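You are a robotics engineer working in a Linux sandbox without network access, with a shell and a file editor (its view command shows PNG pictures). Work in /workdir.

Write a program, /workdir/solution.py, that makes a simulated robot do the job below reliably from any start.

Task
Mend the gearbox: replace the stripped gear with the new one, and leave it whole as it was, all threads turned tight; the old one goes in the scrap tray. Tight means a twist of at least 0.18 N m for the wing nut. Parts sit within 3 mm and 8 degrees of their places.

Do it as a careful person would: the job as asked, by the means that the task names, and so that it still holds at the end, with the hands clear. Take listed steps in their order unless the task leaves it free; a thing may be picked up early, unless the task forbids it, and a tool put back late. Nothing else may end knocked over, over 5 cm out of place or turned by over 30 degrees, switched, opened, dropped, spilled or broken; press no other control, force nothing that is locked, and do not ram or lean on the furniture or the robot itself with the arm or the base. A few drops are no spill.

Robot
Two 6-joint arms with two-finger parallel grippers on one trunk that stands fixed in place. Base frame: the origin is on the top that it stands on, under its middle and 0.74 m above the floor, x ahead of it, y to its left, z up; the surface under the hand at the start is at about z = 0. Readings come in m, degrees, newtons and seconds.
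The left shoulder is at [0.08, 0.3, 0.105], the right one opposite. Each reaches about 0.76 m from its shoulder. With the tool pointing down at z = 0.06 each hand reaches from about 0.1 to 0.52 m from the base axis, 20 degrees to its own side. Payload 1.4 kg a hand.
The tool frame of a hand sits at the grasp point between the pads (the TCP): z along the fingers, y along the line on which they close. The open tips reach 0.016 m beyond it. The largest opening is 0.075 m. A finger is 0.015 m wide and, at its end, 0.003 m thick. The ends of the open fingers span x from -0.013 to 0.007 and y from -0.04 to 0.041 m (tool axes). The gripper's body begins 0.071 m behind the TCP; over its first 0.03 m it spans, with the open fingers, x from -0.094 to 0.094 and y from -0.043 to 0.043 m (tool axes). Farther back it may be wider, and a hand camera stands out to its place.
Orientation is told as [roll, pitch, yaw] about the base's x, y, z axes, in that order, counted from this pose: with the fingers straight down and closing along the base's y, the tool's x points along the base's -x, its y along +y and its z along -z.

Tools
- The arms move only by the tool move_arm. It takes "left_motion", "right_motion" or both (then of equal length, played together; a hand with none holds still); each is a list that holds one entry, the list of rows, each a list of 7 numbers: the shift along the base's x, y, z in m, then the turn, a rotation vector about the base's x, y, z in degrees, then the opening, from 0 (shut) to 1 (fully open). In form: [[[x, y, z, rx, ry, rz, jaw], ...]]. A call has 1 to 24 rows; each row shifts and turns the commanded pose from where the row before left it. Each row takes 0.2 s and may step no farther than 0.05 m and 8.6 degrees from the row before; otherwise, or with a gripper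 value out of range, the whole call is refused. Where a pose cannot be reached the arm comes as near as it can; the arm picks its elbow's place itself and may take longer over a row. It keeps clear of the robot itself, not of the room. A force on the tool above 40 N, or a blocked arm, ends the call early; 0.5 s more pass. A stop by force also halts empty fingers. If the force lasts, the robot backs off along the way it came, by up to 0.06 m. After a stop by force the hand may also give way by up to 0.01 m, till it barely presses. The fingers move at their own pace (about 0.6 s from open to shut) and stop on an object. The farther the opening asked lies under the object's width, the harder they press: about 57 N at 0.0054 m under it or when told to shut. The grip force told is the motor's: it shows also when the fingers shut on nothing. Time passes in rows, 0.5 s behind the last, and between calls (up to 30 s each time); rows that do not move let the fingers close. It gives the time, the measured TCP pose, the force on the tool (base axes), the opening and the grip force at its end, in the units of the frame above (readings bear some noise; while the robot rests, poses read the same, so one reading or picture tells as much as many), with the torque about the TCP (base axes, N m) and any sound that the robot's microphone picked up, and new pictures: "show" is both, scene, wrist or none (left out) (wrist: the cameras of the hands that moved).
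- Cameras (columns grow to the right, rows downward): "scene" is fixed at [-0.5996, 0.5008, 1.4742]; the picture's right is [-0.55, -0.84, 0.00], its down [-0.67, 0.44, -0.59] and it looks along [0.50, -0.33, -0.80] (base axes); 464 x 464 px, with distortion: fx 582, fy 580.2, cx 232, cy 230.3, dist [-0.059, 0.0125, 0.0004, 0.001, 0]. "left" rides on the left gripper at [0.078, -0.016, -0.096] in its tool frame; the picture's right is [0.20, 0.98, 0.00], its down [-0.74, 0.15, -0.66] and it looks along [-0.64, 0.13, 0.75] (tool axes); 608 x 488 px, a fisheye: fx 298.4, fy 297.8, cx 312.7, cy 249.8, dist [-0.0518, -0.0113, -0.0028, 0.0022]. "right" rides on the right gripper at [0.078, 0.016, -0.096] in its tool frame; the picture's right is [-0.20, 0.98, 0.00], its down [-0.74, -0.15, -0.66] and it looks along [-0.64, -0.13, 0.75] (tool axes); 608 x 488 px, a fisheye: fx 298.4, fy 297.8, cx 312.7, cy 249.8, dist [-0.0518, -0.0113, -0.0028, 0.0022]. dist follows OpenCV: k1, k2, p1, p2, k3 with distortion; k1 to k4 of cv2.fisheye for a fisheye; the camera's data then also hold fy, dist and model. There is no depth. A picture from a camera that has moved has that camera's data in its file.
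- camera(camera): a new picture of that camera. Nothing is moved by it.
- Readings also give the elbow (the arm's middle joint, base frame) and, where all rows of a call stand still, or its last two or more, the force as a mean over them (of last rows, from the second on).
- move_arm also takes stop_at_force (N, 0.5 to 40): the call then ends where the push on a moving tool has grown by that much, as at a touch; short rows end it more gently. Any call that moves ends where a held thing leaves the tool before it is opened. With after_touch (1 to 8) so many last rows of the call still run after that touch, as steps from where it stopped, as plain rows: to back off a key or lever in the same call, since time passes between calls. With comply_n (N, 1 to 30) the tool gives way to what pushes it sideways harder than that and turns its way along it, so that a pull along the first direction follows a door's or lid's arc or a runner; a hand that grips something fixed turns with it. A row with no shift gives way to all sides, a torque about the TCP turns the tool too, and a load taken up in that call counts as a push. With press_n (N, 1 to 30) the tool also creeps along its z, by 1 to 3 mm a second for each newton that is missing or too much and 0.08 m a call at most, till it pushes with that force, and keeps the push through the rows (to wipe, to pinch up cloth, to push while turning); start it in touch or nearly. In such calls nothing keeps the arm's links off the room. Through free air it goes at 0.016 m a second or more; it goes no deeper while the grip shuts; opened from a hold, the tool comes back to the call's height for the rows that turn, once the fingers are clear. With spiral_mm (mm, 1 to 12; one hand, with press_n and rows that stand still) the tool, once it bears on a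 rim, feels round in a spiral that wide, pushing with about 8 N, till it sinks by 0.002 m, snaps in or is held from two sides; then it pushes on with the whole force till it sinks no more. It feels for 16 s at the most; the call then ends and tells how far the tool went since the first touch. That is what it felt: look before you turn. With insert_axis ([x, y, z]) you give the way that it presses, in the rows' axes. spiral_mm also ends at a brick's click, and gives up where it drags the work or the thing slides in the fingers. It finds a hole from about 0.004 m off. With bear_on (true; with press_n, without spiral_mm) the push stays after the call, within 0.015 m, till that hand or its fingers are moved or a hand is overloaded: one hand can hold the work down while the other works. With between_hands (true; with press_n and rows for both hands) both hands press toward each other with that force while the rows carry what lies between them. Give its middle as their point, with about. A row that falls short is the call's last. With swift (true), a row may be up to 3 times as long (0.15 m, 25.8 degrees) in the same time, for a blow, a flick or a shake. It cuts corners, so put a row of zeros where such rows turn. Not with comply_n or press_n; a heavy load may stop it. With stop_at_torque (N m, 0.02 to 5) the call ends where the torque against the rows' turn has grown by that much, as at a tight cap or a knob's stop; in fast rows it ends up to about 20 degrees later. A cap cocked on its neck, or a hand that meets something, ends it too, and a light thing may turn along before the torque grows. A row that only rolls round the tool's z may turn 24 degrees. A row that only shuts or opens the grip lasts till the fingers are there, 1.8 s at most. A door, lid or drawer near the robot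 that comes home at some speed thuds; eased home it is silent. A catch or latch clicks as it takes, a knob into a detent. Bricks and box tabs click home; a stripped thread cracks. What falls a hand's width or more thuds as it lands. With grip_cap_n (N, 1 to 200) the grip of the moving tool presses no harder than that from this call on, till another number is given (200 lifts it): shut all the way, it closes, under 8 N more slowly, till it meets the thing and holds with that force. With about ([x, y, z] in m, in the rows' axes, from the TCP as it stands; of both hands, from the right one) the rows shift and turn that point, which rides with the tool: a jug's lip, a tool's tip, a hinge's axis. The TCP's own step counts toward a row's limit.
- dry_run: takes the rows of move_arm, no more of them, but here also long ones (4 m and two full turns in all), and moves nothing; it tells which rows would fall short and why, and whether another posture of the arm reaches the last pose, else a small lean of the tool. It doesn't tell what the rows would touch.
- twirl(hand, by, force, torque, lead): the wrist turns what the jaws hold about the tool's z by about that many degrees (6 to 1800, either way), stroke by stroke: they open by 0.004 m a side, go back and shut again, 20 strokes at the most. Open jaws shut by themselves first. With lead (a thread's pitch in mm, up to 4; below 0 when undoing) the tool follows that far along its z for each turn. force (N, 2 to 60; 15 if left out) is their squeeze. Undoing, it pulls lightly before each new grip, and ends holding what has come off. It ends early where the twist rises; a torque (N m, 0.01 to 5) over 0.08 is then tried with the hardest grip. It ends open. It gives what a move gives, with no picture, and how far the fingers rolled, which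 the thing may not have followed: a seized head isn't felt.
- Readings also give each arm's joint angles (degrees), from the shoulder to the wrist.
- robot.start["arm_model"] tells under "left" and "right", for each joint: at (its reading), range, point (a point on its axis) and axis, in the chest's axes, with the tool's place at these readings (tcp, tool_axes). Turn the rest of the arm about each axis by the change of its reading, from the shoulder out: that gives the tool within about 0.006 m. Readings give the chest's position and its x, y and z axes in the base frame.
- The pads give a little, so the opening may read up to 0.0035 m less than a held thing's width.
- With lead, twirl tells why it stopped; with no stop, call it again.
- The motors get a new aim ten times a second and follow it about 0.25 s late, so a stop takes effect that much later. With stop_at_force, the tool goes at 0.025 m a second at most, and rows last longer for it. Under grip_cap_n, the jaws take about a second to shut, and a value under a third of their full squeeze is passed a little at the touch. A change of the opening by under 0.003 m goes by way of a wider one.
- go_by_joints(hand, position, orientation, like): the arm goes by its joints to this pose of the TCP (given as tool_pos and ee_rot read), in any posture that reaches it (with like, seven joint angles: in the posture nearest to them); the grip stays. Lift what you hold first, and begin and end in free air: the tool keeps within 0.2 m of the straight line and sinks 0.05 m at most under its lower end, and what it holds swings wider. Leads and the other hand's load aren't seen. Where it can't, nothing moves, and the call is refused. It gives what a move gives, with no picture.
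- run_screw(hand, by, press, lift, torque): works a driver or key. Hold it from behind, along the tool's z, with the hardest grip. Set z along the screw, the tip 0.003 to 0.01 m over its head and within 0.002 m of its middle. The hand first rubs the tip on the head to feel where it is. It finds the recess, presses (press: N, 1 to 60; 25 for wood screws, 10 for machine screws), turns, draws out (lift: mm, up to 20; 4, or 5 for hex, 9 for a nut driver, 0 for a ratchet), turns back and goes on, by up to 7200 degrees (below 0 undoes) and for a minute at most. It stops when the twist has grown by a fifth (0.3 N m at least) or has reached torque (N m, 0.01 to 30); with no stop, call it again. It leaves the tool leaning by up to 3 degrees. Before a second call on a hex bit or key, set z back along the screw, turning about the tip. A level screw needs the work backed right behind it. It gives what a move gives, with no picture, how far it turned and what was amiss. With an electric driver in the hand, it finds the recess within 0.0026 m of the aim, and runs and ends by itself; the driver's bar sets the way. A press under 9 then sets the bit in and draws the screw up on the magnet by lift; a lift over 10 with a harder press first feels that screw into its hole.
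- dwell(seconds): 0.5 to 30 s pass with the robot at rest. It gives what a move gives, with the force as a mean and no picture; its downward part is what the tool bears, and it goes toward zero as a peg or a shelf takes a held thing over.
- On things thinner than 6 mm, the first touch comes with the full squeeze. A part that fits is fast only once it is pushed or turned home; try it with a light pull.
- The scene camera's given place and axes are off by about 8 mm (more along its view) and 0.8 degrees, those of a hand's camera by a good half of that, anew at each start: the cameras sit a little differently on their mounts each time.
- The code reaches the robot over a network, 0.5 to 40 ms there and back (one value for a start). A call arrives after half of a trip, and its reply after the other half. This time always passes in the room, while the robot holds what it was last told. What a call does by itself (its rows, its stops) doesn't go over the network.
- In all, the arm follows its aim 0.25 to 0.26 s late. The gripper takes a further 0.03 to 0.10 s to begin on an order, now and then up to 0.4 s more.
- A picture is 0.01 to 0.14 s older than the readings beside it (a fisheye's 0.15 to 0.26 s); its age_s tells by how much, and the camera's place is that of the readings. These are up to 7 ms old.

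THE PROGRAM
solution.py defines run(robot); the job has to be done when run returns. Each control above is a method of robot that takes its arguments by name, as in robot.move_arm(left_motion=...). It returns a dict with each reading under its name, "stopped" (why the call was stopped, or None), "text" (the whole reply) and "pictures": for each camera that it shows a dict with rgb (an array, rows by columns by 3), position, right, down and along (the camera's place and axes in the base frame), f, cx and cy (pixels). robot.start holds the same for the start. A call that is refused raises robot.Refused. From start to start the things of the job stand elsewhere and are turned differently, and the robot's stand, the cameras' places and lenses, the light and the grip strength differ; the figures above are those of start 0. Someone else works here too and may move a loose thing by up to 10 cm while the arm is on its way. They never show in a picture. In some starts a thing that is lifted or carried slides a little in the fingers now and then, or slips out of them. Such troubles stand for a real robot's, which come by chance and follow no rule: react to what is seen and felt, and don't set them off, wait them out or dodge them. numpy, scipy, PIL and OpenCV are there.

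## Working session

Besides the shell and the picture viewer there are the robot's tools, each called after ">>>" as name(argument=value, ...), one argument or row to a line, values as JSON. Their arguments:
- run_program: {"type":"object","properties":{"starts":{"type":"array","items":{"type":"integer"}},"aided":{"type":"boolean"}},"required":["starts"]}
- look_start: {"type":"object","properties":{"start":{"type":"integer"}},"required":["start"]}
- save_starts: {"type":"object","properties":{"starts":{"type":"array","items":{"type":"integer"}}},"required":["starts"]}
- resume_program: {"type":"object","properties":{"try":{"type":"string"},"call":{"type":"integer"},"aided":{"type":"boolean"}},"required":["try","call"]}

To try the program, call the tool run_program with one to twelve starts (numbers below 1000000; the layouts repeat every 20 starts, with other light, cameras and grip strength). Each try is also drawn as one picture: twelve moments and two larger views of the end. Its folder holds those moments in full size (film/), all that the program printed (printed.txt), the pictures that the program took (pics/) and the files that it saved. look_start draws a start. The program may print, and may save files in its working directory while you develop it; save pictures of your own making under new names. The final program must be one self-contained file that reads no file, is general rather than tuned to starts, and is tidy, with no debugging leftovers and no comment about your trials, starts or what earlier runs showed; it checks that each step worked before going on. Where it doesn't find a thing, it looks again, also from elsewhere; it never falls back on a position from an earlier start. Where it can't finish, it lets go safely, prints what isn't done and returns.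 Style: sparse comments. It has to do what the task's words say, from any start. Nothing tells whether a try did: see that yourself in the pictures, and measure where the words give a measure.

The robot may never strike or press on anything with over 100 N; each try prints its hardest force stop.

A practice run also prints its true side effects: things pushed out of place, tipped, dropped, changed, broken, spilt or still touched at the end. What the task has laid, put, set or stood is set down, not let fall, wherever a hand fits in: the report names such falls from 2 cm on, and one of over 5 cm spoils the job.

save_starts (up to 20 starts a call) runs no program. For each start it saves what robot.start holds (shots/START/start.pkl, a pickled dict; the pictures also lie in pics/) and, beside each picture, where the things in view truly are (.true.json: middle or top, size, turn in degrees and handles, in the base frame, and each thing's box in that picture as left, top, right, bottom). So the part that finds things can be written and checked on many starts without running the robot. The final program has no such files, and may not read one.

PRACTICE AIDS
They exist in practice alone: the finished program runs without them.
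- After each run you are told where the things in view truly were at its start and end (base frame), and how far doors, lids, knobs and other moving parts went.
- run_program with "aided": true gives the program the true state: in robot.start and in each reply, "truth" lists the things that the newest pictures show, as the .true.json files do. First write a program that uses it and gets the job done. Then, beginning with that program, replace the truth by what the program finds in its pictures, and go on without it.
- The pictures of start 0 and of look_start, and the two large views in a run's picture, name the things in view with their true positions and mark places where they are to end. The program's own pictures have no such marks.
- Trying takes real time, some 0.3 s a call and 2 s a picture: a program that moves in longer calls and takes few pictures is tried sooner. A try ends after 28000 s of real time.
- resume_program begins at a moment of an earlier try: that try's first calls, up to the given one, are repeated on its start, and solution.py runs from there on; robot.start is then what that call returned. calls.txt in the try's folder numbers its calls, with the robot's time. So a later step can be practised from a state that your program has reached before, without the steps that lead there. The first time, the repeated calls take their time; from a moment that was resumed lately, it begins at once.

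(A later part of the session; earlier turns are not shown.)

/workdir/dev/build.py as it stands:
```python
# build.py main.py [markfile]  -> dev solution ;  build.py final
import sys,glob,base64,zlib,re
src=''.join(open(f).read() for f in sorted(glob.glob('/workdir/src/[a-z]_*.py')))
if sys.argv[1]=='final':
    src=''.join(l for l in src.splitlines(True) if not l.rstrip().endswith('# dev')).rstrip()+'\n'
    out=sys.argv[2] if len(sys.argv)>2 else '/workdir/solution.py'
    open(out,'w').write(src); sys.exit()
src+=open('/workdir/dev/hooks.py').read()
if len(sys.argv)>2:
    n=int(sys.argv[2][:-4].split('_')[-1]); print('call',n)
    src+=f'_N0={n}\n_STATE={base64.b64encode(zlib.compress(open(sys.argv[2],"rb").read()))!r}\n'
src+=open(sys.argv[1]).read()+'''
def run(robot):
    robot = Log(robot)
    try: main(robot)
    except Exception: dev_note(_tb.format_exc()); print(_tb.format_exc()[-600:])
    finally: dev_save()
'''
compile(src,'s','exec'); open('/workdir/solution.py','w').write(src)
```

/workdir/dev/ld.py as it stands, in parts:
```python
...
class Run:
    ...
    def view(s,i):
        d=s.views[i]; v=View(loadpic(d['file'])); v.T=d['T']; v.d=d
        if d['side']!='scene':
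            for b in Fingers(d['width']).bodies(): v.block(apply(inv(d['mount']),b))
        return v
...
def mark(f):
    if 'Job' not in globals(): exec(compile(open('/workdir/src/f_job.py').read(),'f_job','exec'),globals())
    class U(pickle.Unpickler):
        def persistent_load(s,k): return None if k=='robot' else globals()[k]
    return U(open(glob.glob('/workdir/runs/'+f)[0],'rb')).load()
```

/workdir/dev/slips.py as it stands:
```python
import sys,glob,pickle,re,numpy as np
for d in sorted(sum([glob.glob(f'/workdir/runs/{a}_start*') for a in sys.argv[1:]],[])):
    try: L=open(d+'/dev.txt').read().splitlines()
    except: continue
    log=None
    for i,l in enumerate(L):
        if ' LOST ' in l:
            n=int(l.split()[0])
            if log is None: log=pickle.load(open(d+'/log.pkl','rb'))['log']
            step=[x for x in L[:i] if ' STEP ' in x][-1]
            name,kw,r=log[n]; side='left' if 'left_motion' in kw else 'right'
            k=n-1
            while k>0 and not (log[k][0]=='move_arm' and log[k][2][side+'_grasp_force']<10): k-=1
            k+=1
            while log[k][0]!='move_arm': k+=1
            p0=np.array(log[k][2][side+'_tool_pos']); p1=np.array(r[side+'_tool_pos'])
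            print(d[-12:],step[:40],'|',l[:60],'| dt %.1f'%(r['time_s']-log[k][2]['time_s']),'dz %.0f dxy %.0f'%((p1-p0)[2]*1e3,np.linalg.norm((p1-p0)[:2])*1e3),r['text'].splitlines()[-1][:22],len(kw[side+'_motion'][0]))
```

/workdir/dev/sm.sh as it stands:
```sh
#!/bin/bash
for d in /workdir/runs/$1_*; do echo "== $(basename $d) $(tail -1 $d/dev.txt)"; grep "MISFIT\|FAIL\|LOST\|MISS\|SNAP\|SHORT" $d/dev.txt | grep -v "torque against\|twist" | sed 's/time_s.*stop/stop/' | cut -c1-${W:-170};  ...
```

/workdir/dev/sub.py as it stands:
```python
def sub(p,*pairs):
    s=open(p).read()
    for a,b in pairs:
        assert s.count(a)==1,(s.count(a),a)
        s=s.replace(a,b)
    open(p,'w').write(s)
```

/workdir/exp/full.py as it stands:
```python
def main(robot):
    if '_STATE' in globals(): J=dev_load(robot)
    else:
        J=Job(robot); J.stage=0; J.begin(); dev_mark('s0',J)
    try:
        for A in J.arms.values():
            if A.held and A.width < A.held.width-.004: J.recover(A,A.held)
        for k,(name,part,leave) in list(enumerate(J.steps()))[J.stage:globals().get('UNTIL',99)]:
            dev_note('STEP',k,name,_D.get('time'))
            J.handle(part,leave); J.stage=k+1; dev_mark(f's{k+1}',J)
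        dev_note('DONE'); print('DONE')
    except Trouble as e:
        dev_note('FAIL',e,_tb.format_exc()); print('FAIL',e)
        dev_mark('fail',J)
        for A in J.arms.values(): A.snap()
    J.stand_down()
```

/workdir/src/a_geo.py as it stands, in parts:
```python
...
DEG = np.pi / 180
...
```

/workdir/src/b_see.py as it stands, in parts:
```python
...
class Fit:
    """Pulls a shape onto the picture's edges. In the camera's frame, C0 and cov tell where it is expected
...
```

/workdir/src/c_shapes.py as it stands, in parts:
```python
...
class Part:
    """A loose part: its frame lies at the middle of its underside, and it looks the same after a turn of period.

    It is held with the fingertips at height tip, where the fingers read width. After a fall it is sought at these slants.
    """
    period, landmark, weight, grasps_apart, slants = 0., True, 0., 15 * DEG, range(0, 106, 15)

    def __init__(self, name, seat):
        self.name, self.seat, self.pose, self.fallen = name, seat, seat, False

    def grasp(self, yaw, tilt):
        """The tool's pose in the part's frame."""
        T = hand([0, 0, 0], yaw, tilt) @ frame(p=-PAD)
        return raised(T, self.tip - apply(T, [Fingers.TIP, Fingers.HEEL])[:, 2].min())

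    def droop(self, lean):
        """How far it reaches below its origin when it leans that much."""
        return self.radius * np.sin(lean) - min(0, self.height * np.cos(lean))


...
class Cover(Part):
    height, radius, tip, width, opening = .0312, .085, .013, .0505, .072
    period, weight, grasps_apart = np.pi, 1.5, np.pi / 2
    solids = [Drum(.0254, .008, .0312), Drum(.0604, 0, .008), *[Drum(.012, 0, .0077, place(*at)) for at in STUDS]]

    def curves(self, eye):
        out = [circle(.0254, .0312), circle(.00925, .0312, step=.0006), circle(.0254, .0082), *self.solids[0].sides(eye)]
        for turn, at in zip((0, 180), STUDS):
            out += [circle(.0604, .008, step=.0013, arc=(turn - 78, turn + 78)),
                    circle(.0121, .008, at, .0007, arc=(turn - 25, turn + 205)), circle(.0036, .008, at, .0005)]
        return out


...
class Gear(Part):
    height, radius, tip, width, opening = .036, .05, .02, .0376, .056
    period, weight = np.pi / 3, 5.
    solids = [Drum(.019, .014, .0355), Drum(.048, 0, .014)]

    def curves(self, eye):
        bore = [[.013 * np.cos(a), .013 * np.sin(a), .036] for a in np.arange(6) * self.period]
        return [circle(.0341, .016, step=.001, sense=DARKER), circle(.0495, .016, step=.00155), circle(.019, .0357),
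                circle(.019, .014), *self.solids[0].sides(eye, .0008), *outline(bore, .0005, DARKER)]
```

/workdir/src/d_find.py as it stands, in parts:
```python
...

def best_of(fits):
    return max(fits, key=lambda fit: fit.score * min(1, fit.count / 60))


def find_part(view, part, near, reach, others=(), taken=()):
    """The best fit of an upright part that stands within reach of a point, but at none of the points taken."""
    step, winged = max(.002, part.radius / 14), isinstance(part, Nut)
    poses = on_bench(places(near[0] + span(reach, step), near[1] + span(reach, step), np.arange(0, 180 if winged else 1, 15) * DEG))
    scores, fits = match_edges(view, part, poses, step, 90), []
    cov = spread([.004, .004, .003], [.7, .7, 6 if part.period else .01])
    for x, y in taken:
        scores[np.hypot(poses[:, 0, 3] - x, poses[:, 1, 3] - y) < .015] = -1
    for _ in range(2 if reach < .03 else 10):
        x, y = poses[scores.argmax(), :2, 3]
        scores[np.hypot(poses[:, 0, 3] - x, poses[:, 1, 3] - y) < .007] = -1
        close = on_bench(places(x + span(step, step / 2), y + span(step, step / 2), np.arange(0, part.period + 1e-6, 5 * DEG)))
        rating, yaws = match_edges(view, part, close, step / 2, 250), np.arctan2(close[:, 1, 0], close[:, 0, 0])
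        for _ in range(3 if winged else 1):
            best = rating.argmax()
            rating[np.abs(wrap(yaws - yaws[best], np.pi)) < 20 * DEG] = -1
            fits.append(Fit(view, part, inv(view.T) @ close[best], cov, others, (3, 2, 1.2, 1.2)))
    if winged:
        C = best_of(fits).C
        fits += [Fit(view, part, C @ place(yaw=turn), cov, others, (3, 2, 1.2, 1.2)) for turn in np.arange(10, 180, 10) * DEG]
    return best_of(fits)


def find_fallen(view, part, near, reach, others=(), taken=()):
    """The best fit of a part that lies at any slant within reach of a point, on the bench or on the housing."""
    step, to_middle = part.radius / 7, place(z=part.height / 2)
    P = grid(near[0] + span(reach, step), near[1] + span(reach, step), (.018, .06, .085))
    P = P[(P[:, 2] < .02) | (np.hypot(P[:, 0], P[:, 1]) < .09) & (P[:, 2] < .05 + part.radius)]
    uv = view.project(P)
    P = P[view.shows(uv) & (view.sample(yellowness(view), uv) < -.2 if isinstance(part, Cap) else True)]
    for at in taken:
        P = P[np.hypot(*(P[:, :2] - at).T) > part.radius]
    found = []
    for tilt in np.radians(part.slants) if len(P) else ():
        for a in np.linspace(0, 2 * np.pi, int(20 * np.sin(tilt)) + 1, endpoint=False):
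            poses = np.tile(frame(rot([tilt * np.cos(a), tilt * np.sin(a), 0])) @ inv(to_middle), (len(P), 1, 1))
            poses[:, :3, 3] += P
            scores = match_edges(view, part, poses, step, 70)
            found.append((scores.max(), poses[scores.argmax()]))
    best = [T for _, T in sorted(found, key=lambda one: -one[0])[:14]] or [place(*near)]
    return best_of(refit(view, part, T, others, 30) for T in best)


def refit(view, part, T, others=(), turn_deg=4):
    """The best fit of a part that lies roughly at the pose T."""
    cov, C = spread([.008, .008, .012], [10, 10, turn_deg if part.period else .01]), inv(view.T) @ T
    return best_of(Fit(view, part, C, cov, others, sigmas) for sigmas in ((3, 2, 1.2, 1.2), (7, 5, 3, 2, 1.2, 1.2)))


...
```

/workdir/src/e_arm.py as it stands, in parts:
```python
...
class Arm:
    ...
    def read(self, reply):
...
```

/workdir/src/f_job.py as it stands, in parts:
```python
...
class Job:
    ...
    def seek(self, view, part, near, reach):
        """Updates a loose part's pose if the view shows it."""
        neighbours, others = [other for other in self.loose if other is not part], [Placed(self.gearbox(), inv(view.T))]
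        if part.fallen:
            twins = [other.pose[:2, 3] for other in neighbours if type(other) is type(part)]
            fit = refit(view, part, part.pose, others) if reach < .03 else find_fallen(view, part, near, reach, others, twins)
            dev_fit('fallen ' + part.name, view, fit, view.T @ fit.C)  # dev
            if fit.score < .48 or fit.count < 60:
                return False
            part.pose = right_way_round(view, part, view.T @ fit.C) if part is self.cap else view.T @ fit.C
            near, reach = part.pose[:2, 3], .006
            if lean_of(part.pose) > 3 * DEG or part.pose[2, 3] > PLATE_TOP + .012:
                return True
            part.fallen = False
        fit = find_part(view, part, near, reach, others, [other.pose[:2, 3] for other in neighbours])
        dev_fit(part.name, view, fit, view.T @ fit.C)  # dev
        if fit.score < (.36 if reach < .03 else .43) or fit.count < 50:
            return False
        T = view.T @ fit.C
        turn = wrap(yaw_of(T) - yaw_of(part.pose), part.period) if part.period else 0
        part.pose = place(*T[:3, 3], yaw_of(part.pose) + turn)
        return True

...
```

```bash
cd /workdir && cat src/b_see.py src/a_geo.py
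```

```text
# ---------------------------------------------------------------- pictures

class View:
    """A picture with its lens; T is the camera's pose in the world once that is known."""

    def __init__(self, data):
        self.rgb = np.ascontiguousarray(data['rgb'])
        R = Rotation.from_matrix(np.array([data['right'], data['down'], data['along']], float).T).as_matrix()
        self.T = frame(R, data['position'])
        self.f = np.array([data['f'], data.get('fy', data['f'])])
        self.c = np.array([data['cx'], data['cy']], float)
        self.k = np.r_[data.get('dist', []), np.zeros(5)]
        self.fisheye = data.get('model') == 'fisheye'
        h, w = self.rgb.shape[:2]
        self.blind, self.busy = np.ones((h, w), np.uint8), None
        self.blind[4:-4, 4:-4] = 0
        if self.fisheye:
            v, u = np.mgrid[:h, :w]
            self.blind[np.hypot(u - w / 2, v - h / 2) > w / 2 - 14] = 1
        self.smooth = cv2.GaussianBlur(self.rgb.astype(np.float32), (0, 0), .6)
        self.tones = self.smooth @ np.array([[1 / 3, .5, .7], [1 / 3, .5, -.7], [1 / 3, -1, 0]], np.float32)

    def pixels(self, X):
        """Pixels of points given in the camera's frame."""
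        k = self.k
        if self.fisheye:
            r = np.hypot(X[..., 0], X[..., 1]) + 1e-12
            t = np.minimum(np.arctan2(r, X[..., 2]), 1.5)
            t2 = t * t
            m = X[..., :2] * (t * (1 + t2 * (k[0] + t2 * (k[1] + t2 * (k[2] + t2 * k[3])))) / r)[..., None]
        else:
            z = np.maximum(X[..., 2], 1e-3)
            x, y = X[..., 0] / z, X[..., 1] / z
            r2 = np.minimum(x * x + y * y, 1.5)
            g = 1 + r2 * (k[0] + r2 * (k[1] + r2 * k[4]))
            m = np.stack([x * g + 2 * k[2] * x * y + k[3] * (r2 + 2 * x * x),
                          y * g + k[2] * (r2 + 2 * y * y) + 2 * k[3] * x * y], -1)
        return m * self.f + self.c

    def project(self, X):
        return self.pixels(apply(inv(self.T), X))

    def sample(self, image, uv):
        flat = uv.reshape(-1, 2).astype(np.float32)
        rows = np.resize(flat, (len(flat) // 1024 + 1, 1024, 2))
        out = cv2.remap(image, rows, None, cv2.INTER_LINEAR, borderMode=cv2.BORDER_REPLICATE)
        return out.reshape(-1, *image.shape[2:])[:len(flat)].reshape(*uv.shape[:-1], *image.shape[2:])

    def shows(self, uv):
        h, w = self.blind.shape
        return self.blind[np.clip(uv[..., 1], 0, h - 1).astype(int), np.clip(uv[..., 0], 0, w - 1).astype(int)] == 0

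    def block(self, X, grow=3):
        """Blinds the picture behind the convex body with these corners, given in the camera's frame."""
        hull = cv2.convexHull(self.pixels(filled(X)).round().astype(np.int32))
        cv2.fillConvexPoly(self.blind, hull, 1)
        cv2.polylines(self.blind, [hull], True, 1, 2 * grow)


def segment(a, b, step=.001, sense=None):
    a, b = np.array(a, float), np.array(b, float)
    n = max(6, int(norm(b - a) / step))
    return a + (b - a) * (np.arange(n)[:, None] + .5) / n, np.tile((b - a) / norm(b - a), (n, 1)), sense


def outline(corners, step=.001, sense=None):
    return [segment(a, b, step, sense) for a, b in zip(corners, np.roll(corners, -1, 0))]


def slab(box, bottom, top, eye, sense):
    """The silhouette of a flat box."""
    (x0, x1), (y0, y1) = box
    rim, out = np.array([(x0, y0), (x1, y0), (x1, y1), (x0, y1)]), []
    for a, b in zip(rim, np.roll(rim, -1, 0)):
        z = bottom if np.array([b[1] - a[1], a[0] - b[0]]) @ (eye[:2] - a) > 0 else top
        out.append(segment([*a, z], [*b, z], .002, sense))
    return out


def circle(r, z, at=(0, 0), step=.0008, sense=None, arc=(0, 360)):
    a = np.linspace(*arc, max(16, int((arc[1] - arc[0]) * DEG * r / step)), endpoint=False) * DEG
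    return np.c_[at[0] + r * np.cos(a), at[1] + r * np.sin(a), z + 0 * a], np.c_[-np.sin(a), np.cos(a), 0 * a], sense


def moved(curves, T):
    return [(apply(T, X), D @ T[:3, :3].T, sense) for X, D, sense in curves]


class Drum:
    """A cylinder about the z axis of frame T."""

    def __init__(self, r, z0, z1, T=np.eye(4)):
        self.r, self.z0, self.z1, self.T = r, z0, z1, T

    def gap(self, X):
        x, y, z = apply(inv(self.T), X).T
        return np.max([np.hypot(x, y) - self.r, self.z0 - z, z - self.z1], 0).min()

    def hides(self, eye, X, margin):
        o = apply(inv(self.T), eye)
        d = apply(inv(self.T), X) - o
        dz = np.where(np.abs(d[:, 2]) < 1e-9, 1e-9, d[:, 2])
        a, b = (self.z0 - margin - o[2]) / dz, (self.z1 + margin - o[2]) / dz
        lo, hi = np.maximum(np.minimum(a, b), 0), np.minimum(np.maximum(a, b), 1)
        P = o + d * np.clip(-(d[:, :2] @ o[:2]) / ((d[:, :2] ** 2).sum(1) + 1e-12), lo, hi)[:, None]
        return (lo < hi) & (np.hypot(P[:, 0], P[:, 1]) < self.r + margin)

    def sides(self, eye, step=.001, sense=None):
        o = apply(inv(self.T), eye)
        ratio = self.r / np.hypot(o[0], o[1])
        out = []
        for s in (1, -1) if abs(ratio) < .98 else ():
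            a = np.arctan2(o[1], o[0]) + s * np.arccos(ratio)
            ends = [[self.r * np.cos(a), self.r * np.sin(a), z] for z in (self.z0, self.z1)]
            out.append(segment(*ends[::s], step, sense))
        return moved(out, self.T)


class Block:
    """The convex hull of some corners."""

    def __init__(self, corners):
        self.faces = ConvexHull(corners).equations

    def gap(self, X):
        return (X @ self.faces[:, :3].T + self.faces[:, 3]).max(1).min()

    def hides(self, eye, X, margin):
        normals = self.faces[:, :3]
        rate = (X - eye) @ normals.T
        rate = np.where(np.abs(rate) < 1e-12, 1e-12, rate)
        t = (margin - normals @ eye - self.faces[:, 3]) / rate
        return np.maximum(np.where(rate < 0, t, 0).max(1), 0) < np.minimum(np.where(rate > 0, t, 1).min(1), 1)


class Placed:
    """A shape at pose T."""

    def __init__(self, shape, T):
        self.shape, self.T = shape, T

    def curves(self, eye):
        return moved(self.shape.curves(apply(inv(self.T), eye)), self.T)

    def gap(self, X):
        X = apply(inv(self.T), X)
        return min(solid.gap(X) for solid in self.shape.solids)

    def hides(self, eye, X, margin):
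        eye, X = apply(inv(self.T), eye), apply(inv(self.T), X)
        return np.any([solid.hides(eye, X, margin) for solid in self.shape.solids], 0)


def corners(xs, ys, zs):
    return np.array([[x, y, z] for x in xs for y in ys for z in zs], float)


def filled(X):
    """Points along all the lines between these corners."""
    t = np.linspace(0, .5, 5)[:, None, None, None]
    return (X[:, None] * t + X[None] * (1 - t)).reshape(-1, 3)


class Edges:
    """The steps in the picture across the edges of a shape that stands at pose C in the camera's frame."""
    POOL = 5

    def __init__(self, view, shape, C, reach, others=()):
        curves = shape.curves(inv(C)[:3, 3])
        X, D = np.vstack([c[0] for c in curves]), np.vstack([c[1] for c in curves])
        curve = np.concatenate([np.full(len(c[0]), i) for i, c in enumerate(curves)])
        Xc = apply(C, X)
        uv = view.pixels(Xc)
        ok = view.shows(uv)
        for solid, margin in [(Placed(shape, C), -.0003), *((other, .0005) for other in others)]:
            ok[ok] = ~solid.hides(np.zeros(3), Xc[ok], margin)
        run = np.cumsum(np.r_[True, (curve[1:] != curve[:-1]) | (ok[1:] != ok[:-1])])[ok]
        X, D, Xc, uv, curve = X[ok], D[ok], Xc[ok], uv[ok], curve[ok]
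        half = self.POOL // 2
        keep = np.arange(half, len(X) - half)
        keep = keep[run[keep - half] == run[keep + half]][::half]
        self.count = len(keep)
        if not self.count:
            return
        along = view.pixels(apply(C, X + D * 1e-4)) - uv
        normal = np.c_[along[:, 1], -along[:, 0]] / (np.linalg.norm(along, axis=1)[:, None] + 1e-12)
        ds = .5 if reach < 7 else 1.
        s = np.arange(-reach - 2, reach + 2.1, ds)
        tones = uniform_filter1d(view.sample(view.tones, uv[:, None] + s[:, None] * normal[:, None]), self.POOL, 0)[keep]
        slope = gaussian_filter1d(tones, .7 / ds, axis=1, order=1, mode='nearest') / ds
        step = np.linalg.norm(slope, axis=2)
        self.X, self.uv, self.normal, self.curve = X[keep], uv[keep], normal[keep], curve[keep]
        for i, (_, _, sense) in enumerate(curves):
            if sense is not None:
                step[self.curve == i] = np.maximum(slope[self.curve == i] @ np.float32(sense), 0)
        a, b, c = step[:, :-2], step[:, 1:-1], step[:, 2:]
        self.offset = s[1:-1] + ds * np.clip(.5 * (a - c) / np.minimum(a - 2 * b + c, -1e-9), -.5, .5)
        peak = np.where((b > a) & (b >= c) & (np.abs(s[1:-1]) <= reach), b, 0) / (tones[:, 1:-1, 0] + 25)
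        self.merit = peak ** 2 / (peak ** 2 + .02 ** 2) * np.sqrt(peak / (peak.max(1, keepdims=True) + 1e-9))
        rate = np.stack([((view.pixels(Xc[keep] + e * 1e-5) - self.uv) * self.normal).sum(1) for e in C[:3, :3].T], 1)
        self.J = np.c_[rate, np.cross(self.X, rate)] / 1e-5

    def match(self, x, sigma):
        merit = self.merit / (1 + ((self.offset - (self.J @ x)[:, None]) / sigma) ** 2) ** 2
        best = np.arange(self.count), merit.argmax(1)
        return self.offset[best], merit[best]


class Fit:
    """Pulls a shape onto the picture's edges. In the camera's frame, C0 and cov tell where it is expected
    and others are what may hide it."""

    def __init__(self, view, shape, C0, cov, others=(), sigmas=(4, 2, 1.2, 1.2), start=None):
        prior = np.linalg.inv(cov)
        self.C, self.score, self.count, self.cov = C0 if start is None else start, 0., 0, cov
        for sigma in sigmas:
            edges = self.edges = Edges(view, shape, self.C, int(2 * sigma + 2), others)
            if edges.count < 6:
                self.score = 0.
                return
            x, x0 = np.zeros(6), log(inv(C0) @ self.C)
            for _ in range(6):
                offset, weight = edges.match(x, sigma)
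                weight = weight * .3 / max(1, sigma / 2) ** 2
                self.info = edges.J.T @ (edges.J * weight[:, None])
                x = np.linalg.solve(self.info + prior, edges.J.T @ (weight * offset) - prior @ x0)
            self.C = self.C @ exp(x)
            self.merit = edges.match(x, 1.2)[1]
            self.score, self.count = self.merit.mean(), edges.count
        self.cov = np.linalg.inv(self.info + prior)


"""Mend the gearbox: strip it, scrap the old gear, fit the new one and build it up again.

World frame: origin on the table under the gearbox shaft, z up, the wing nuts along y, the motor toward -y.
Poses are 4x4 matrices; lengths are in metres and angles in radians unless a name says otherwise.
"""
from contextlib import suppress

import cv2
import numpy as np
from scipy.ndimage import gaussian_filter1d, uniform_filter1d
from scipy.spatial import ConvexHull
from scipy.spatial.transform import Rotation

DEG = np.pi / 180
UP = np.array([0., 0., 1.])
DOWN = np.diag([-1., 1., -1.])


# ---------------------------------------------------------------- geometry

def rot(v):
    return cv2.Rodrigues(np.asarray(v, float))[0]


def rotvec(R):
    return Rotation.from_matrix(R).as_rotvec()


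def frame(R=None, p=None):
    T = np.eye(4)
    if R is not None:
        T[:3, :3] = R
    if p is not None:
        T[:3, 3] = p
    return T


def place(x=0., y=0., z=0., yaw=0.):
    return frame(rot([0, 0, yaw]), [x, y, z])


def hand(p, yaw, tilt=0.):
    """A tool's pose with the fingers tilted from straight down toward yaw."""
    return frame(rot([0, 0, yaw]) @ rot([0, -tilt, 0]) @ DOWN, p)


def inv(T):
    return frame(T[:3, :3].T, -T[:3, :3].T @ T[:3, 3])


def apply(T, X):
    return np.asarray(X, float) @ T[:3, :3].T + T[:3, 3]


def exp(x):
    return frame(rot(x[3:]), x[:3])


def log(T):
    return np.r_[T[:3, 3], rotvec(T[:3, :3])]


def blend(A, B, t):
    R = rot(t * rotvec(B[:3, :3] @ A[:3, :3].T)) @ A[:3, :3]
    return frame(R, A[:3, 3] + t * (B[:3, 3] - A[:3, 3]))


def raised(T, dz):
    return place(z=dz) @ T


def yaw_of(T):
    return np.arctan2(T[1, 0] - T[0, 1], T[0, 0] + T[1, 1])


def heading(tool):
    return yaw_of(tool @ frame(DOWN))


def lean_of(T):
    return np.arccos(np.clip(T[2, 2], -1, 1))


def slant(tool):
    return np.pi - lean_of(tool)


def wrap(a, period=2 * np.pi):
    return (a + period / 2) % period - period / 2


def norm(v):
    return float(np.linalg.norm(v))


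def skew(v):
    return np.array([[0, -v[2], v[1]], [v[2], 0, -v[0]], [-v[1], v[0], 0]])


def adjoint(T):
    """Maps a small motion given in frame T to the frame that T is given in."""
    R = T[:3, :3]
    return np.block([[R, skew(T[:3, 3]) @ R], [np.zeros((3, 3)), R]])


def spread(shift, turn_deg):
    """Covariance of a pose."""
    return np.diag(np.r_[np.ones(3) * shift, np.ones(3) * turn_deg * DEG] ** 2)


def grid(*axes):
    return np.stack(np.meshgrid(*axes, indexing='ij'), -1).reshape(-1, len(axes))


def span(half, step):
    return np.arange(-round(half / step), round(half / step) + 1) * step


class Chain:
    """The kinematics of an arm as its motors read it."""
    JOINTS = [0, 1, 3, 4, 5, 6]

    def __init__(self, start, side):
        m = start['arm_model'][side]
        chest = np.array(start['chest position'])
        self.q0 = np.radians(m['at'])[self.JOINTS]
        self.limits = np.radians(m['range'])[self.JOINTS]
        self.points = np.array(m['point'])[self.JOINTS] + chest
        self.axes = np.array(m['axis'])[self.JOINTS]
        self.axes /= np.linalg.norm(self.axes, axis=1)[:, None]
        self.tool = frame(Rotation.from_matrix(np.transpose(m['tool_axes'])).as_matrix(), m['tcp'] + chest)

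    def walk(self, q):
        R, t, axes, points = np.eye(3), np.zeros(3), [], []
        for axis, point, turn in zip(self.axes, self.points, q - self.q0):
            axes.append(R @ axis)
            points.append(R @ point + t)
            R = rot(axes[-1] * turn) @ R
            t = points[-1] - R @ point
        T = frame(R, t) @ self.tool
        return T, np.vstack([np.cross(axes, T[:3, 3] - points).T, np.transpose(axes)])

    def pose(self, q):
        return self.walk(q)[0]

    def solve(self, T, q):
        for _ in range(25):
            S, J = self.walk(q)
            e = np.r_[T[:3, 3] - S[:3, 3], cv2.Rodrigues(T[:3, :3] @ S[:3, :3].T)[0].ravel()]
            if np.abs(e).max() < 2e-5:
                return q
            d = np.linalg.solve(J.T @ J + 1e-6 * np.eye(6), J.T @ e)
            q = q + d * min(1, .4 / np.abs(d).max())
        return None

    def room(self, q):
        return min((q - self.limits[:, 0]).min(), (self.limits[:, 1] - q).min())
```

```bash
cd /workdir && python - <<'EOF'
exec(open('dev/sub.py').read())
sub('src/c_shapes.py',
('''    It is held with the fingertips at height tip, where the fingers read width. After a fall it is sought at these slants.
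    """
    period, landmark, weight, grasps_apart, slants = 0., True, 0., 15 * DEG, range(0, 106, 15)
''','''    It is held with the fingertips at height tip, where the fingers read width.
    After a fall it is sought at these slants, and a fit counts if it has least_edges points in view.
    """
    period, landmark, weight, grasps_apart = 0., True, 0., 15 * DEG
    slants, least_edges = range(0, 61, 15), 60
'''),
('''    period, weight, grasps_apart = np.pi, 1.5, np.pi / 2
''','''    period, weight, grasps_apart, least_edges = np.pi, 1.5, np.pi / 2, 180
'''),
('''    period, weight = np.pi / 3, 5.
''','''    period, weight, least_edges = np.pi / 3, 5., 180
'''))
sub('src/d_find.py',
('''def best_of(fits):
    return max(fits, key=lambda fit: fit.score * min(1, fit.count / 60))
''','''def best_of(part, fits):
    return max(fits, key=lambda fit: fit.score * min(1, fit.count / part.least_edges))
'''),
('C = best_of(fits).C','C = best_of(part, fits).C'),
('''    return best_of(fits)
''','''    return best_of(part, fits)
'''),
('best_of(refit(view, part, T, others, 30) for T in best)','best_of(part, [refit(view, part, T, others, 30) for T in best])'),
('best_of(Fit(view, part, C, cov, others, sigmas) for sigmas in ((3, 2, 1.2, 1.2), (7, 5, 3, 2, 1.2, 1.2)))','best_of(part, [Fit(view, part, C, cov, others, sigmas) for sigmas in ((3, 2, 1.2, 1.2), (7, 5, 3, 2, 1.2, 1.2))])'))
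sub('src/f_job.py',('if fit.score < .48 or fit.count < 60:','if fit.score < .48 or fit.count < part.least_edges:'))
EOF
python dev/build.py exp/full.py; rm -rf dev/src_038; cp -r src dev/src_038
```

```text
(no output)
```

>>> run_program(
  starts=[148,149,150,151,152,153,154,155,156,157,158,159],
)

```text
start 148: the program ran to its end; ended at 978 s after 552 calls; force stops 0; side effects: none; picture: runs/038_start148/film.png
truly, at the start (base frame, m): new gear middle [0.437, 0.369, 0.018], turned 110.0 degrees; gearbox cover middle [0.36, 0.1, 0.072], turned -90.0 degrees; wing nut middle [0.36, 0.173, 0.073], turned -90.0 degrees; wing nut middle [0.36, 0.027, 0.073], turned -90.0 degrees; spline cap middle [0.36, 0.1, 0.108], turned -90.0 degrees; scrap tray top [0.37, -0.22, 0.004], turned -90.0 degrees; scrap tray middle [0.37, -0.22, 0.015], turned -90.0 degrees; leaflet middle [0.685, 0.073, 0.133], turned -84.0 degrees; parts bin middle [0.715, -0.43, 0.063], turned -88.0 degrees
truly, at the end (base frame, m): gearbox cover middle [0.361, 0.101, 0.072], turned -90.0 degrees; wing nut middle [0.36, 0.173, 0.073], turned -86.0 degrees; wing nut middle [0.36, 0.027, 0.073], turned -92.0 degrees; spline cap middle [0.36, 0.1, 0.108], turned -89.0 degrees; stripped gear middle [0.377, -0.221, 0.022], turned -128.0 degrees; scrap tray top [0.37, -0.22, 0.004], turned -90.0 degrees; scrap tray middle [0.37, -0.22, 0.015], turned -90.0 degrees; parts bin middle [0.715, -0.43, 0.063], turned -88.0 degrees
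DONE

start 149: the program ran to its end; ended at 992 s after 562 calls; force stops 0; side effects: none; picture: runs/038_start149/film.png
truly, at the start (base frame, m): new gear middle [0.263, 0.416, 0.018], turned 9.0 degrees; gearbox cover middle [0.36, 0.1, 0.072], turned -90.0 degrees; wing nut middle [0.36, 0.173, 0.073], turned -90.0 degrees; wing nut middle [0.36, 0.027, 0.073], turned -90.0 degrees; spline cap middle [0.36, 0.1, 0.108], turned -90.0 degrees; scrap tray top [0.37, -0.22, 0.004], turned -90.0 degrees; scrap tray middle [0.37, -0.22, 0.015], turned -90.0 degrees; parts bin middle [0.715, -0.43, 0.063], turned -88.0 degrees; leaflet middle [0.659, -0.029, 0.133], turned -79.0 degrees
truly, at the end (base frame, m): gearbox cover middle [0.361, 0.1, 0.072], turned -90.0 degrees; wing nut middle [0.36, 0.173, 0.073], turned -87.0 degrees; wing nut middle [0.36, 0.027, 0.073], turned -91.0 degrees; spline cap middle [0.36, 0.1, 0.108], turned -90.0 degrees; stripped gear middle [0.376, -0.217, 0.022], turned -123.0 degrees; scrap tray top [0.37, -0.22, 0.004], turned -90.0 degrees; scrap tray middle [0.37, -0.22, 0.015], turned -90.0 degrees
DONE

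start 150: the program ran to its end; ended at 1017 s after 579 calls; force stops 0; side effects: none; picture: runs/038_start150/film.png
truly, at the start (base frame, m): new gear middle [0.26, 0.182, 0.018], turned 27.0 degrees; gearbox cover middle [0.31, -0.05, 0.072], turned -90.0 degrees; wing nut middle [0.31, 0.023, 0.073], turned -90.0 degrees; wing nut middle [0.31, -0.123, 0.073], turned -90.0 degrees; spline cap middle [0.31, -0.05, 0.108], turned -90.0 degrees; scrap tray top [0.32, -0.37, 0.004], turned -90.0 degrees; scrap tray middle [0.32, -0.37, 0.015], turned -90.0 degrees; leaflet middle [0.631, -0.196, 0.133], turned -102.0 degrees; parts bin middle [0.665, -0.58, 0.063], turned -88.0 degrees
truly, at the end (base frame, m): gearbox cover middle [0.31, -0.051, 0.072], turned -90.0 degrees; wing nut middle [0.31, 0.023, 0.073], turned -90.0 degrees; wing nut middle [0.31, -0.123, 0.073], turned -87.0 degrees; spline cap middle [0.31, -0.05, 0.108], turned -89.0 degrees; stripped gear middle [0.318, -0.371, 0.022], turned -153.0 degrees; scrap tray top [0.32, -0.37, 0.004], turned -90.0 degrees; scrap tray middle [0.32, -0.37, 0.015], turned -90.0 degrees; leaflet middle [0.631, -0.196, 0.133], turned -102.0 degrees; parts bin middle [0.665, -0.58, 0.063], turned -88.0 degrees
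DONE

start 151: the program ran to its end; ended at 1012 s after 556 calls; force stops 0; side effects: none; picture: runs/038_start151/film.png
truly, at the start (base frame, m): new gear middle [0.313, 0.246, 0.018], turned 108.0 degrees; gearbox cover middle [0.31, -0.05, 0.072], turned -90.0 degrees; wing nut middle [0.31, 0.023, 0.073], turned -90.0 degrees; wing nut middle [0.31, -0.123, 0.073], turned -90.0 degrees; spline cap middle [0.31, -0.05, 0.108], turned -90.0 degrees; scrap tray top [0.32, -0.37, 0.004], turned -90.0 degrees; scrap tray middle [0.32, -0.37, 0.015], turned -90.0 degrees; leaflet middle [0.605, -0.002, 0.133], turned -80.0 degrees; parts bin middle [0.665, -0.58, 0.063], turned -88.0 degrees
truly, at the end (base frame, m): gearbox cover middle [0.311, -0.05, 0.072], turned -90.0 degrees; wing nut middle [0.31, 0.023, 0.073], turned -89.0 degrees; wing nut middle [0.31, -0.123, 0.073], turned -91.0 degrees; spline cap middle [0.31, -0.05, 0.108], turned -91.0 degrees; stripped gear middle [0.323, -0.368, 0.022], turned -153.0 degrees; scrap tray top [0.32, -0.37, 0.004], turned -90.0 degrees; scrap tray middle [0.32, -0.37, 0.015], turned -90.0 degrees
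DONE

start 152: the program ran to its end; ended at 997 s after 546 calls; force stops 0; side effects: none; picture: runs/038_start152/film.png
truly, at the start (base frame, m): new gear middle [0.376, 0.345, 0.018], turned 30.0 degrees; gearbox cover middle [0.31, 0.1, 0.072], turned -90.0 degrees; wing nut middle [0.31, 0.173, 0.073], turned -90.0 degrees; wing nut middle [0.31, 0.027, 0.073], turned -90.0 degrees; spline cap middle [0.31, 0.1, 0.108], turned -90.0 degrees; scrap tray top [0.32, -0.22, 0.004], turned -90.0 degrees; scrap tray middle [0.32, -0.22, 0.015], turned -90.0 degrees; parts bin middle [0.665, -0.43, 0.063], turned -88.0 degrees; leaflet middle [0.563, -0.007, 0.133], turned -96.0 degrees
truly, at the end (base frame, m): gearbox cover middle [0.31, 0.101, 0.072], turned -91.0 degrees; wing nut middle [0.31, 0.173, 0.073], turned -86.0 degrees; wing nut middle [0.31, 0.027, 0.073], turned -91.0 degrees; spline cap middle [0.31, 0.1, 0.108], turned -88.0 degrees; stripped gear middle [0.323, -0.218, 0.022], turned -131.0 degrees; scrap tray top [0.32, -0.22, 0.004], turned -90.0 degrees; scrap tray middle [0.32, -0.22, 0.015], turned -90.0 degrees; parts bin middle [0.665, -0.43, 0.063], turned -88.0 degrees
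DONE

start 153: the program ran to its end; ended at 1042 s after 590 calls; force stops 0; side effects: none; picture: runs/038_start153/film.png
truly, at the start (base frame, m): new gear middle [0.364, 0.242, 0.018], turned -126.0 degrees; gearbox cover middle [0.31, 0.0, 0.072], turned -90.0 degrees; wing nut middle [0.31, 0.073, 0.073], turned -90.0 degrees; wing nut middle [0.31, -0.073, 0.073], turned -90.0 degrees; spline cap middle [0.31, 0.0, 0.108], turned -90.0 degrees; scrap tray top [0.32, -0.32, 0.004], turned -90.0 degrees; scrap tray middle [0.32, -0.32, 0.015], turned -90.0 degrees; leaflet middle [0.61, -0.101, 0.133], turned -83.0 degrees; parts bin middle [0.665, -0.53, 0.063], turned -88.0 degrees
truly, at the end (base frame, m): gearbox cover middle [0.31, -0.001, 0.072], turned -90.0 degrees; wing nut middle [0.31, 0.073, 0.073], turned -83.0 degrees; wing nut middle [0.31, -0.073, 0.073], turned -93.0 degrees; spline cap middle [0.31, 0.0, 0.108], turned -89.0 degrees; stripped gear middle [0.32, -0.32, 0.022], turned -150.0 degrees; scrap tray top [0.32, -0.32, 0.004], turned -90.0 degrees; scrap tray middle [0.32, -0.32, 0.015], turned -90.0 degrees; leaflet middle [0.61, -0.101, 0.133], turned -83.0 degrees; parts bin middle [0.665, -0.53, 0.063], turned -88.0 degrees
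DONE

start 154: the program ran to its end; ended at 999 s after 538 calls; force stops 0; side effects: none; picture: runs/038_start154/film.png
truly, at the start (base frame, m): new gear middle [0.271, 0.335, 0.018], turned -62.0 degrees; gearbox cover middle [0.26, 0.1, 0.072], turned -90.0 degrees; wing nut middle [0.26, 0.173, 0.073], turned -90.0 degrees; wing nut middle [0.26, 0.027, 0.073], turned -90.0 degrees; spline cap middle [0.26, 0.1, 0.108], turned -90.0 degrees; scrap tray top [0.27, -0.22, 0.004], turned -90.0 degrees; scrap tray middle [0.27, -0.22, 0.015], turned -90.0 degrees; parts bin middle [0.615, -0.43, 0.063], turned -88.0 degrees; leaflet middle [0.598, 0.065, 0.133], turned -81.0 degrees
truly, at the end (base frame, m): gearbox cover middle [0.261, 0.1, 0.072], turned -90.0 degrees; wing nut middle [0.26, 0.173, 0.073], turned -86.0 degrees; wing nut middle [0.26, 0.027, 0.073], turned -93.0 degrees; spline cap middle [0.26, 0.1, 0.108], turned -87.0 degrees; stripped gear middle [0.274, -0.22, 0.022], turned -134.0 degrees; scrap tray top [0.27, -0.22, 0.004], turned -90.0 degrees; scrap tray middle [0.27, -0.22, 0.015], turned -90.0 degrees; parts bin middle [0.615, -0.43, 0.063], turned -88.0 degrees
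DONE

start 155: the program ran to its end; ended at 999 s after 567 calls; force stops 0; side effects: none; picture: runs/038_start155/film.png
truly, at the start (base frame, m): new gear middle [0.287, 0.319, 0.018], turned 177.0 degrees; gearbox cover middle [0.36, 0.1, 0.072], turned -90.0 degrees; wing nut middle [0.36, 0.173, 0.073], turned -90.0 degrees; wing nut middle [0.36, 0.027, 0.073], turned -90.0 degrees; spline cap middle [0.36, 0.1, 0.108], turned -90.0 degrees; scrap tray top [0.37, -0.22, 0.004], turned -90.0 degrees; scrap tray middle [0.37, -0.22, 0.015], turned -90.0 degrees; parts bin middle [0.715, -0.43, 0.063], turned -88.0 degrees; leaflet middle [0.684, 0.042, 0.133], turned -78.0 degrees
truly, at the end (base frame, m): gearbox cover middle [0.359, 0.101, 0.072], turned -90.0 degrees; wing nut middle [0.36, 0.173, 0.073], turned -95.0 degrees; wing nut middle [0.36, 0.027, 0.073], turned 90.0 degrees; spline cap middle [0.36, 0.1, 0.108], turned -90.0 degrees; stripped gear middle [0.378, -0.221, 0.022], turned -128.0 degrees; scrap tray top [0.37, -0.22, 0.004], turned -90.0 degrees; scrap tray middle [0.37, -0.22, 0.015], turned -90.0 degrees
DONE

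start 156: the program ran to its end; ended at 1024 s after 564 calls; force stops 0; side effects: none; picture: runs/038_start156/film.png
truly, at the start (base frame, m): new gear middle [0.369, 0.275, 0.018], turned -149.0 degrees; gearbox cover middle [0.31, 0.05, 0.072], turned -90.0 degrees; wing nut middle [0.31, 0.123, 0.073], turned -90.0 degrees; wing nut middle [0.31, -0.023, 0.073], turned -90.0 degrees; spline cap middle [0.31, 0.05, 0.108], turned -90.0 degrees; scrap tray top [0.32, -0.27, 0.004], turned -90.0 degrees; scrap tray middle [0.32, -0.27, 0.015], turned -90.0 degrees; leaflet middle [0.604, 0.031, 0.133], turned -92.0 degrees; parts bin middle [0.665, -0.48, 0.063], turned -88.0 degrees
truly, at the end (base frame, m): gearbox cover middle [0.31, 0.051, 0.072], turned -90.0 degrees; wing nut middle [0.31, 0.123, 0.073], turned -94.0 degrees; wing nut middle [0.31, -0.023, 0.073], turned -96.0 degrees; spline cap middle [0.31, 0.05, 0.108], turned -90.0 degrees; stripped gear middle [0.326, -0.268, 0.022], turned -137.0 degrees; scrap tray top [0.32, -0.27, 0.004], turned -90.0 degrees; scrap tray middle [0.32, -0.27, 0.015], turned -90.0 degrees; parts bin middle [0.665, -0.48, 0.063], turned -88.0 degrees
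DONE

start 157: the program ran to its end; ended at 1039 s after 567 calls; force stops 0; side effects: none; picture: runs/038_start157/film.png
truly, at the start (base frame, m): new gear middle [0.279, 0.184, 0.018], turned -111.0 degrees; gearbox cover middle [0.26, 0.0, 0.072], turned -90.0 degrees; wing nut middle [0.26, 0.073, 0.073], turned -90.0 degrees; wing nut middle [0.26, -0.073, 0.073], turned -90.0 degrees; spline cap middle [0.26, 0.0, 0.108], turned -90.0 degrees; scrap tray top [0.27, -0.32, 0.004], turned -90.0 degrees; scrap tray middle [0.27, -0.32, 0.015], turned -90.0 degrees; leaflet middle [0.565, 0.012, 0.133], turned -94.0 degrees; parts bin middle [0.615, -0.53, 0.063], turned -88.0 degrees
truly, at the end (base frame, m): gearbox cover middle [0.261, 0.001, 0.072], turned -90.0 degrees; wing nut middle [0.26, 0.073, 0.073], turned -92.0 degrees; wing nut middle [0.26, -0.073, 0.073], turned -97.0 degrees; spline cap middle [0.26, 0.0, 0.108], turned -91.0 degrees; stripped gear middle [0.268, -0.318, 0.022], turned -153.0 degrees; scrap tray top [0.27, -0.32, 0.004], turned -90.0 degrees; scrap tray middle [0.27, -0.32, 0.015], turned -90.0 degrees; parts bin middle [0.615, -0.53, 0.063], turned -88.0 degrees
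DONE

start 158: the program ran to its end; ended at 1049 s after 587 calls; force stops 0; side effects: none; picture: runs/038_start158/film.png
truly, at the start (base frame, m): new gear middle [0.231, 0.348, 0.018], turned 31.0 degrees; gearbox cover middle [0.26, 0.1, 0.072], turned -90.0 degrees; wing nut middle [0.26, 0.173, 0.073], turned -90.0 degrees; wing nut middle [0.26, 0.027, 0.073], turned -90.0 degrees; spline cap middle [0.26, 0.1, 0.108], turned -90.0 degrees; scrap tray top [0.27, -0.22, 0.004], turned -90.0 degrees; scrap tray middle [0.27, -0.22, 0.015], turned -90.0 degrees; parts bin middle [0.615, -0.43, 0.063], turned -88.0 degrees; leaflet middle [0.557, 0.041, 0.133], turned -87.0 degrees
truly, at the end (base frame, m): gearbox cover middle [0.26, 0.101, 0.072], turned -90.0 degrees; wing nut middle [0.26, 0.173, 0.073], turned -104.0 degrees; wing nut middle [0.26, 0.027, 0.073], turned -94.0 degrees; spline cap middle [0.26, 0.1, 0.108], turned -89.0 degrees; stripped gear middle [0.274, -0.221, 0.022], turned -133.0 degrees; scrap tray top [0.27, -0.22, 0.004], turned -90.0 degrees; scrap tray middle [0.27, -0.22, 0.015], turned -90.0 degrees; parts bin middle [0.615, -0.43, 0.063], turned -88.0 degrees
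DONE

start 159: the program ran to its end; ended at 1000 s after 570 calls; force stops 0; side effects: none; picture: runs/038_start159/film.png
truly, at the start (base frame, m): new gear middle [0.245, 0.218, 0.018], turned 155.0 degrees; gearbox cover middle [0.31, 0.05, 0.072], turned -90.0 degrees; wing nut middle [0.31, 0.123, 0.073], turned -90.0 degrees; wing nut middle [0.31, -0.023, 0.073], turned -90.0 degrees; spline cap middle [0.31, 0.05, 0.108], turned -90.0 degrees; scrap tray top [0.32, -0.27, 0.004], turned -90.0 degrees; scrap tray middle [0.32, -0.27, 0.015], turned -90.0 degrees; leaflet middle [0.635, -0.076, 0.133], turned -82.0 degrees; parts bin middle [0.665, -0.48, 0.063], turned -88.0 degrees
truly, at the end (base frame, m): gearbox cover middle [0.31, 0.051, 0.072], turned -90.0 degrees; wing nut middle [0.31, 0.123, 0.073], turned -91.0 degrees; wing nut middle [0.31, -0.023, 0.073], turned -89.0 degrees; spline cap middle [0.31, 0.05, 0.108], turned -92.0 degrees; stripped gear middle [0.324, -0.267, 0.022], turned -139.0 degrees; scrap tray top [0.32, -0.27, 0.004], turned -90.0 degrees; scrap tray middle [0.32, -0.27, 0.015], turned -90.0 degrees; parts bin middle [0.665, -0.48, 0.063], turned -88.0 degrees
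DONE
```

```bash
cd /workdir; W=140 dev/sm.sh 038 | grep -v SNAP; python dev/slips.py 038 | cut -c1-200; grep -c GRASP runs/038_*/dev.txt | tr '\n' ' '; echo; for d in runs/038_*; do grep "TIGHT" $d/dev.txt | awk '$3>0.38{printf "%s ", $3}'; echo -n "| "; done
```

```text
== 038_start148 552 real 2537 sim 978.2
419 SHORT stopped in row 14 (left hand): the torque grew by the amount asked; the commanded pose is now the measured one
505 SHORT stopped in row 18 (left hand): the torque grew by the amount asked; the commanded pose is now the measured one
== 038_start149 562 real 2528 sim 992.3
194 SHORT stopped in row 11 (left hand): the held thing left the tool; the commanded pose is now the measured one
194 LOST cover [-0.0044  0.0025  0.1611] w: [0.071, -0.3071, 0.3691]
433 SHORT stopped in row 15 (left hand): the torque grew by the amount asked; the commanded pose is now the measured one
516 SHORT stopped in row 18 (left hand): the torque grew by the amount asked; the commanded pose is now the measured one
== 038_start150 579 real 2608 sim 1017.0
445 SHORT stopped in row 3 (right hand): the torque grew by the amount asked; the commanded pose is now the measured one
530 SHORT stopped in row 13 (left hand): the torque grew by the amount asked; the commanded pose is now the measured one
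== 038_start151 556 real 2637 sim 1011.7
417 SHORT stopped in row 24 (right hand): the torque grew by the amount asked; the commanded pose is now the measured one
498 SHORT stopped in row 14 (left hand): the torque grew by the amount asked; the commanded pose is now the measured one
== 038_start152 546 real 2616 sim 997.0
424 SHORT stopped in row 15 (left hand): the torque grew by the amount asked; the commanded pose is now the measured one
500 SHORT stopped in row 18 (left hand): the torque grew by the amount asked; the commanded pose is now the measured one
== 038_start153 590 real 2721 sim 1041.6
415 SHORT stopped in row 5 (right hand): the torque grew by the amount asked; the commanded pose is now the measured one
543 SHORT stopped in row 16 (left hand): the torque grew by the amount asked; the commanded pose is now the measured one
== 038_start154 538 real 2745 sim 999.1
406 SHORT stopped in row 13 (left hand): the torque grew by the amount asked; the commanded pose is now the measured one
491 SHORT stopped in row 17 (left hand): the torque grew by the amount asked; the commanded pose is now the measured one
== 038_start155 567 real 2629 sim 998.8
435 SHORT stopped in row 16 (left hand): the torque grew by the amount asked; the commanded pose is now the measured one
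518 SHORT stopped in row 19 (left hand): the torque grew by the amount asked; the commanded pose is now the measured one
== 038_start156 564 real 2758 sim 1023.6
423 SHORT stopped in row 6 (right hand): the torque grew by the amount asked; the commanded pose is now the measured one
514 SHORT stopped in row 18 (left hand): the torque grew by the amount asked; the commanded pose is now the measured one
== 038_start157 567 real 2793 sim 1038.9
419 SHORT stopped in row 3 (right hand): the torque grew by the amount asked; the commanded pose is now the measured one
511 SHORT stopped in row 15 (left hand): the torque grew by the amount asked; the commanded pose is now the measured one
== 038_start158 587 real 2731 sim 1049.0
327 SHORT stopped in row 9 (left hand): the held thing left the tool; the commanded pose is now the measured one
327 LOST cover [0.0716 0.2969 0.1047] bow: [0.0079, -0.3182, 0.3579]
430 SHORT stopped in row 24 (left hand): the torque grew by the amount asked; the commanded pose is now the measured one
440 SHORT stopped in row 15 (left hand): the torque grew by the amount asked; the commanded pose is now the measured one
531 SHORT stopped in row 16 (left hand): the torque grew by the amount asked; the commanded pose is now the measured one
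== 038_start159 570 real 2741 sim 999.5
194 LOST cover [-0.0023  0.0007  0.1688] dth: 0.0364
436 SHORT stopped in row 3 (right hand): the torque grew by the amount asked; the commanded pose is now the measured one
522 SHORT stopped in row 18 (left hand): the torque grew by the amount asked; the commanded pose is now the measured one
038_start149 185 STEP 3 take off the cover 312.1 | 194 LOST cover [-0.0044  0.0025  0.1611] w: [0.071, -0.3071, | dt 2.8 dz 75 dxy 5 stopped in row 11 (lef 13
038_start158 314 STEP 8 fit the cover 499.2 | 327 LOST cover [0.0716 0.2969 0.1047] bow: [0.0079, -0.3182, | dt 4.4 dz 73 dxy 175 stopped in row 9 (left 22
038_start159 183 STEP 3 take off the cover 309.0 | 194 LOST cover [-0.0023  0.0007  0.1688] dth: 0.0364 | dt 3.2 dz 83 dxy 1 chest axes: [[1.0, 0.0 13
runs/038_start148/dev.txt:6 runs/038_start149/dev.txt:6 runs/038_start150/dev.txt:7 runs/038_start151/dev.txt:6 runs/038_start152/dev.txt:7 runs/038_start153/dev.txt:6 runs/038_start154/dev.txt:6 runs/038_start155/dev.txt:6 runs/038_start156/dev.txt:6 runs/038_start157/dev.txt:6 runs/038_start158/dev.txt:7 runs/038_start159/dev.txt:6 
0.48 0.39 | 0.42 0.39 | 0.39 0.44 | 0.4 0.39 | 0.42 0.42 | 0.44 0.4 | 0.4 0.43 | 0.44 0.42 | 0.39 0.41 | 0.39 0.44 | 0.42 0.42 | 0.41 0.43 | 
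```

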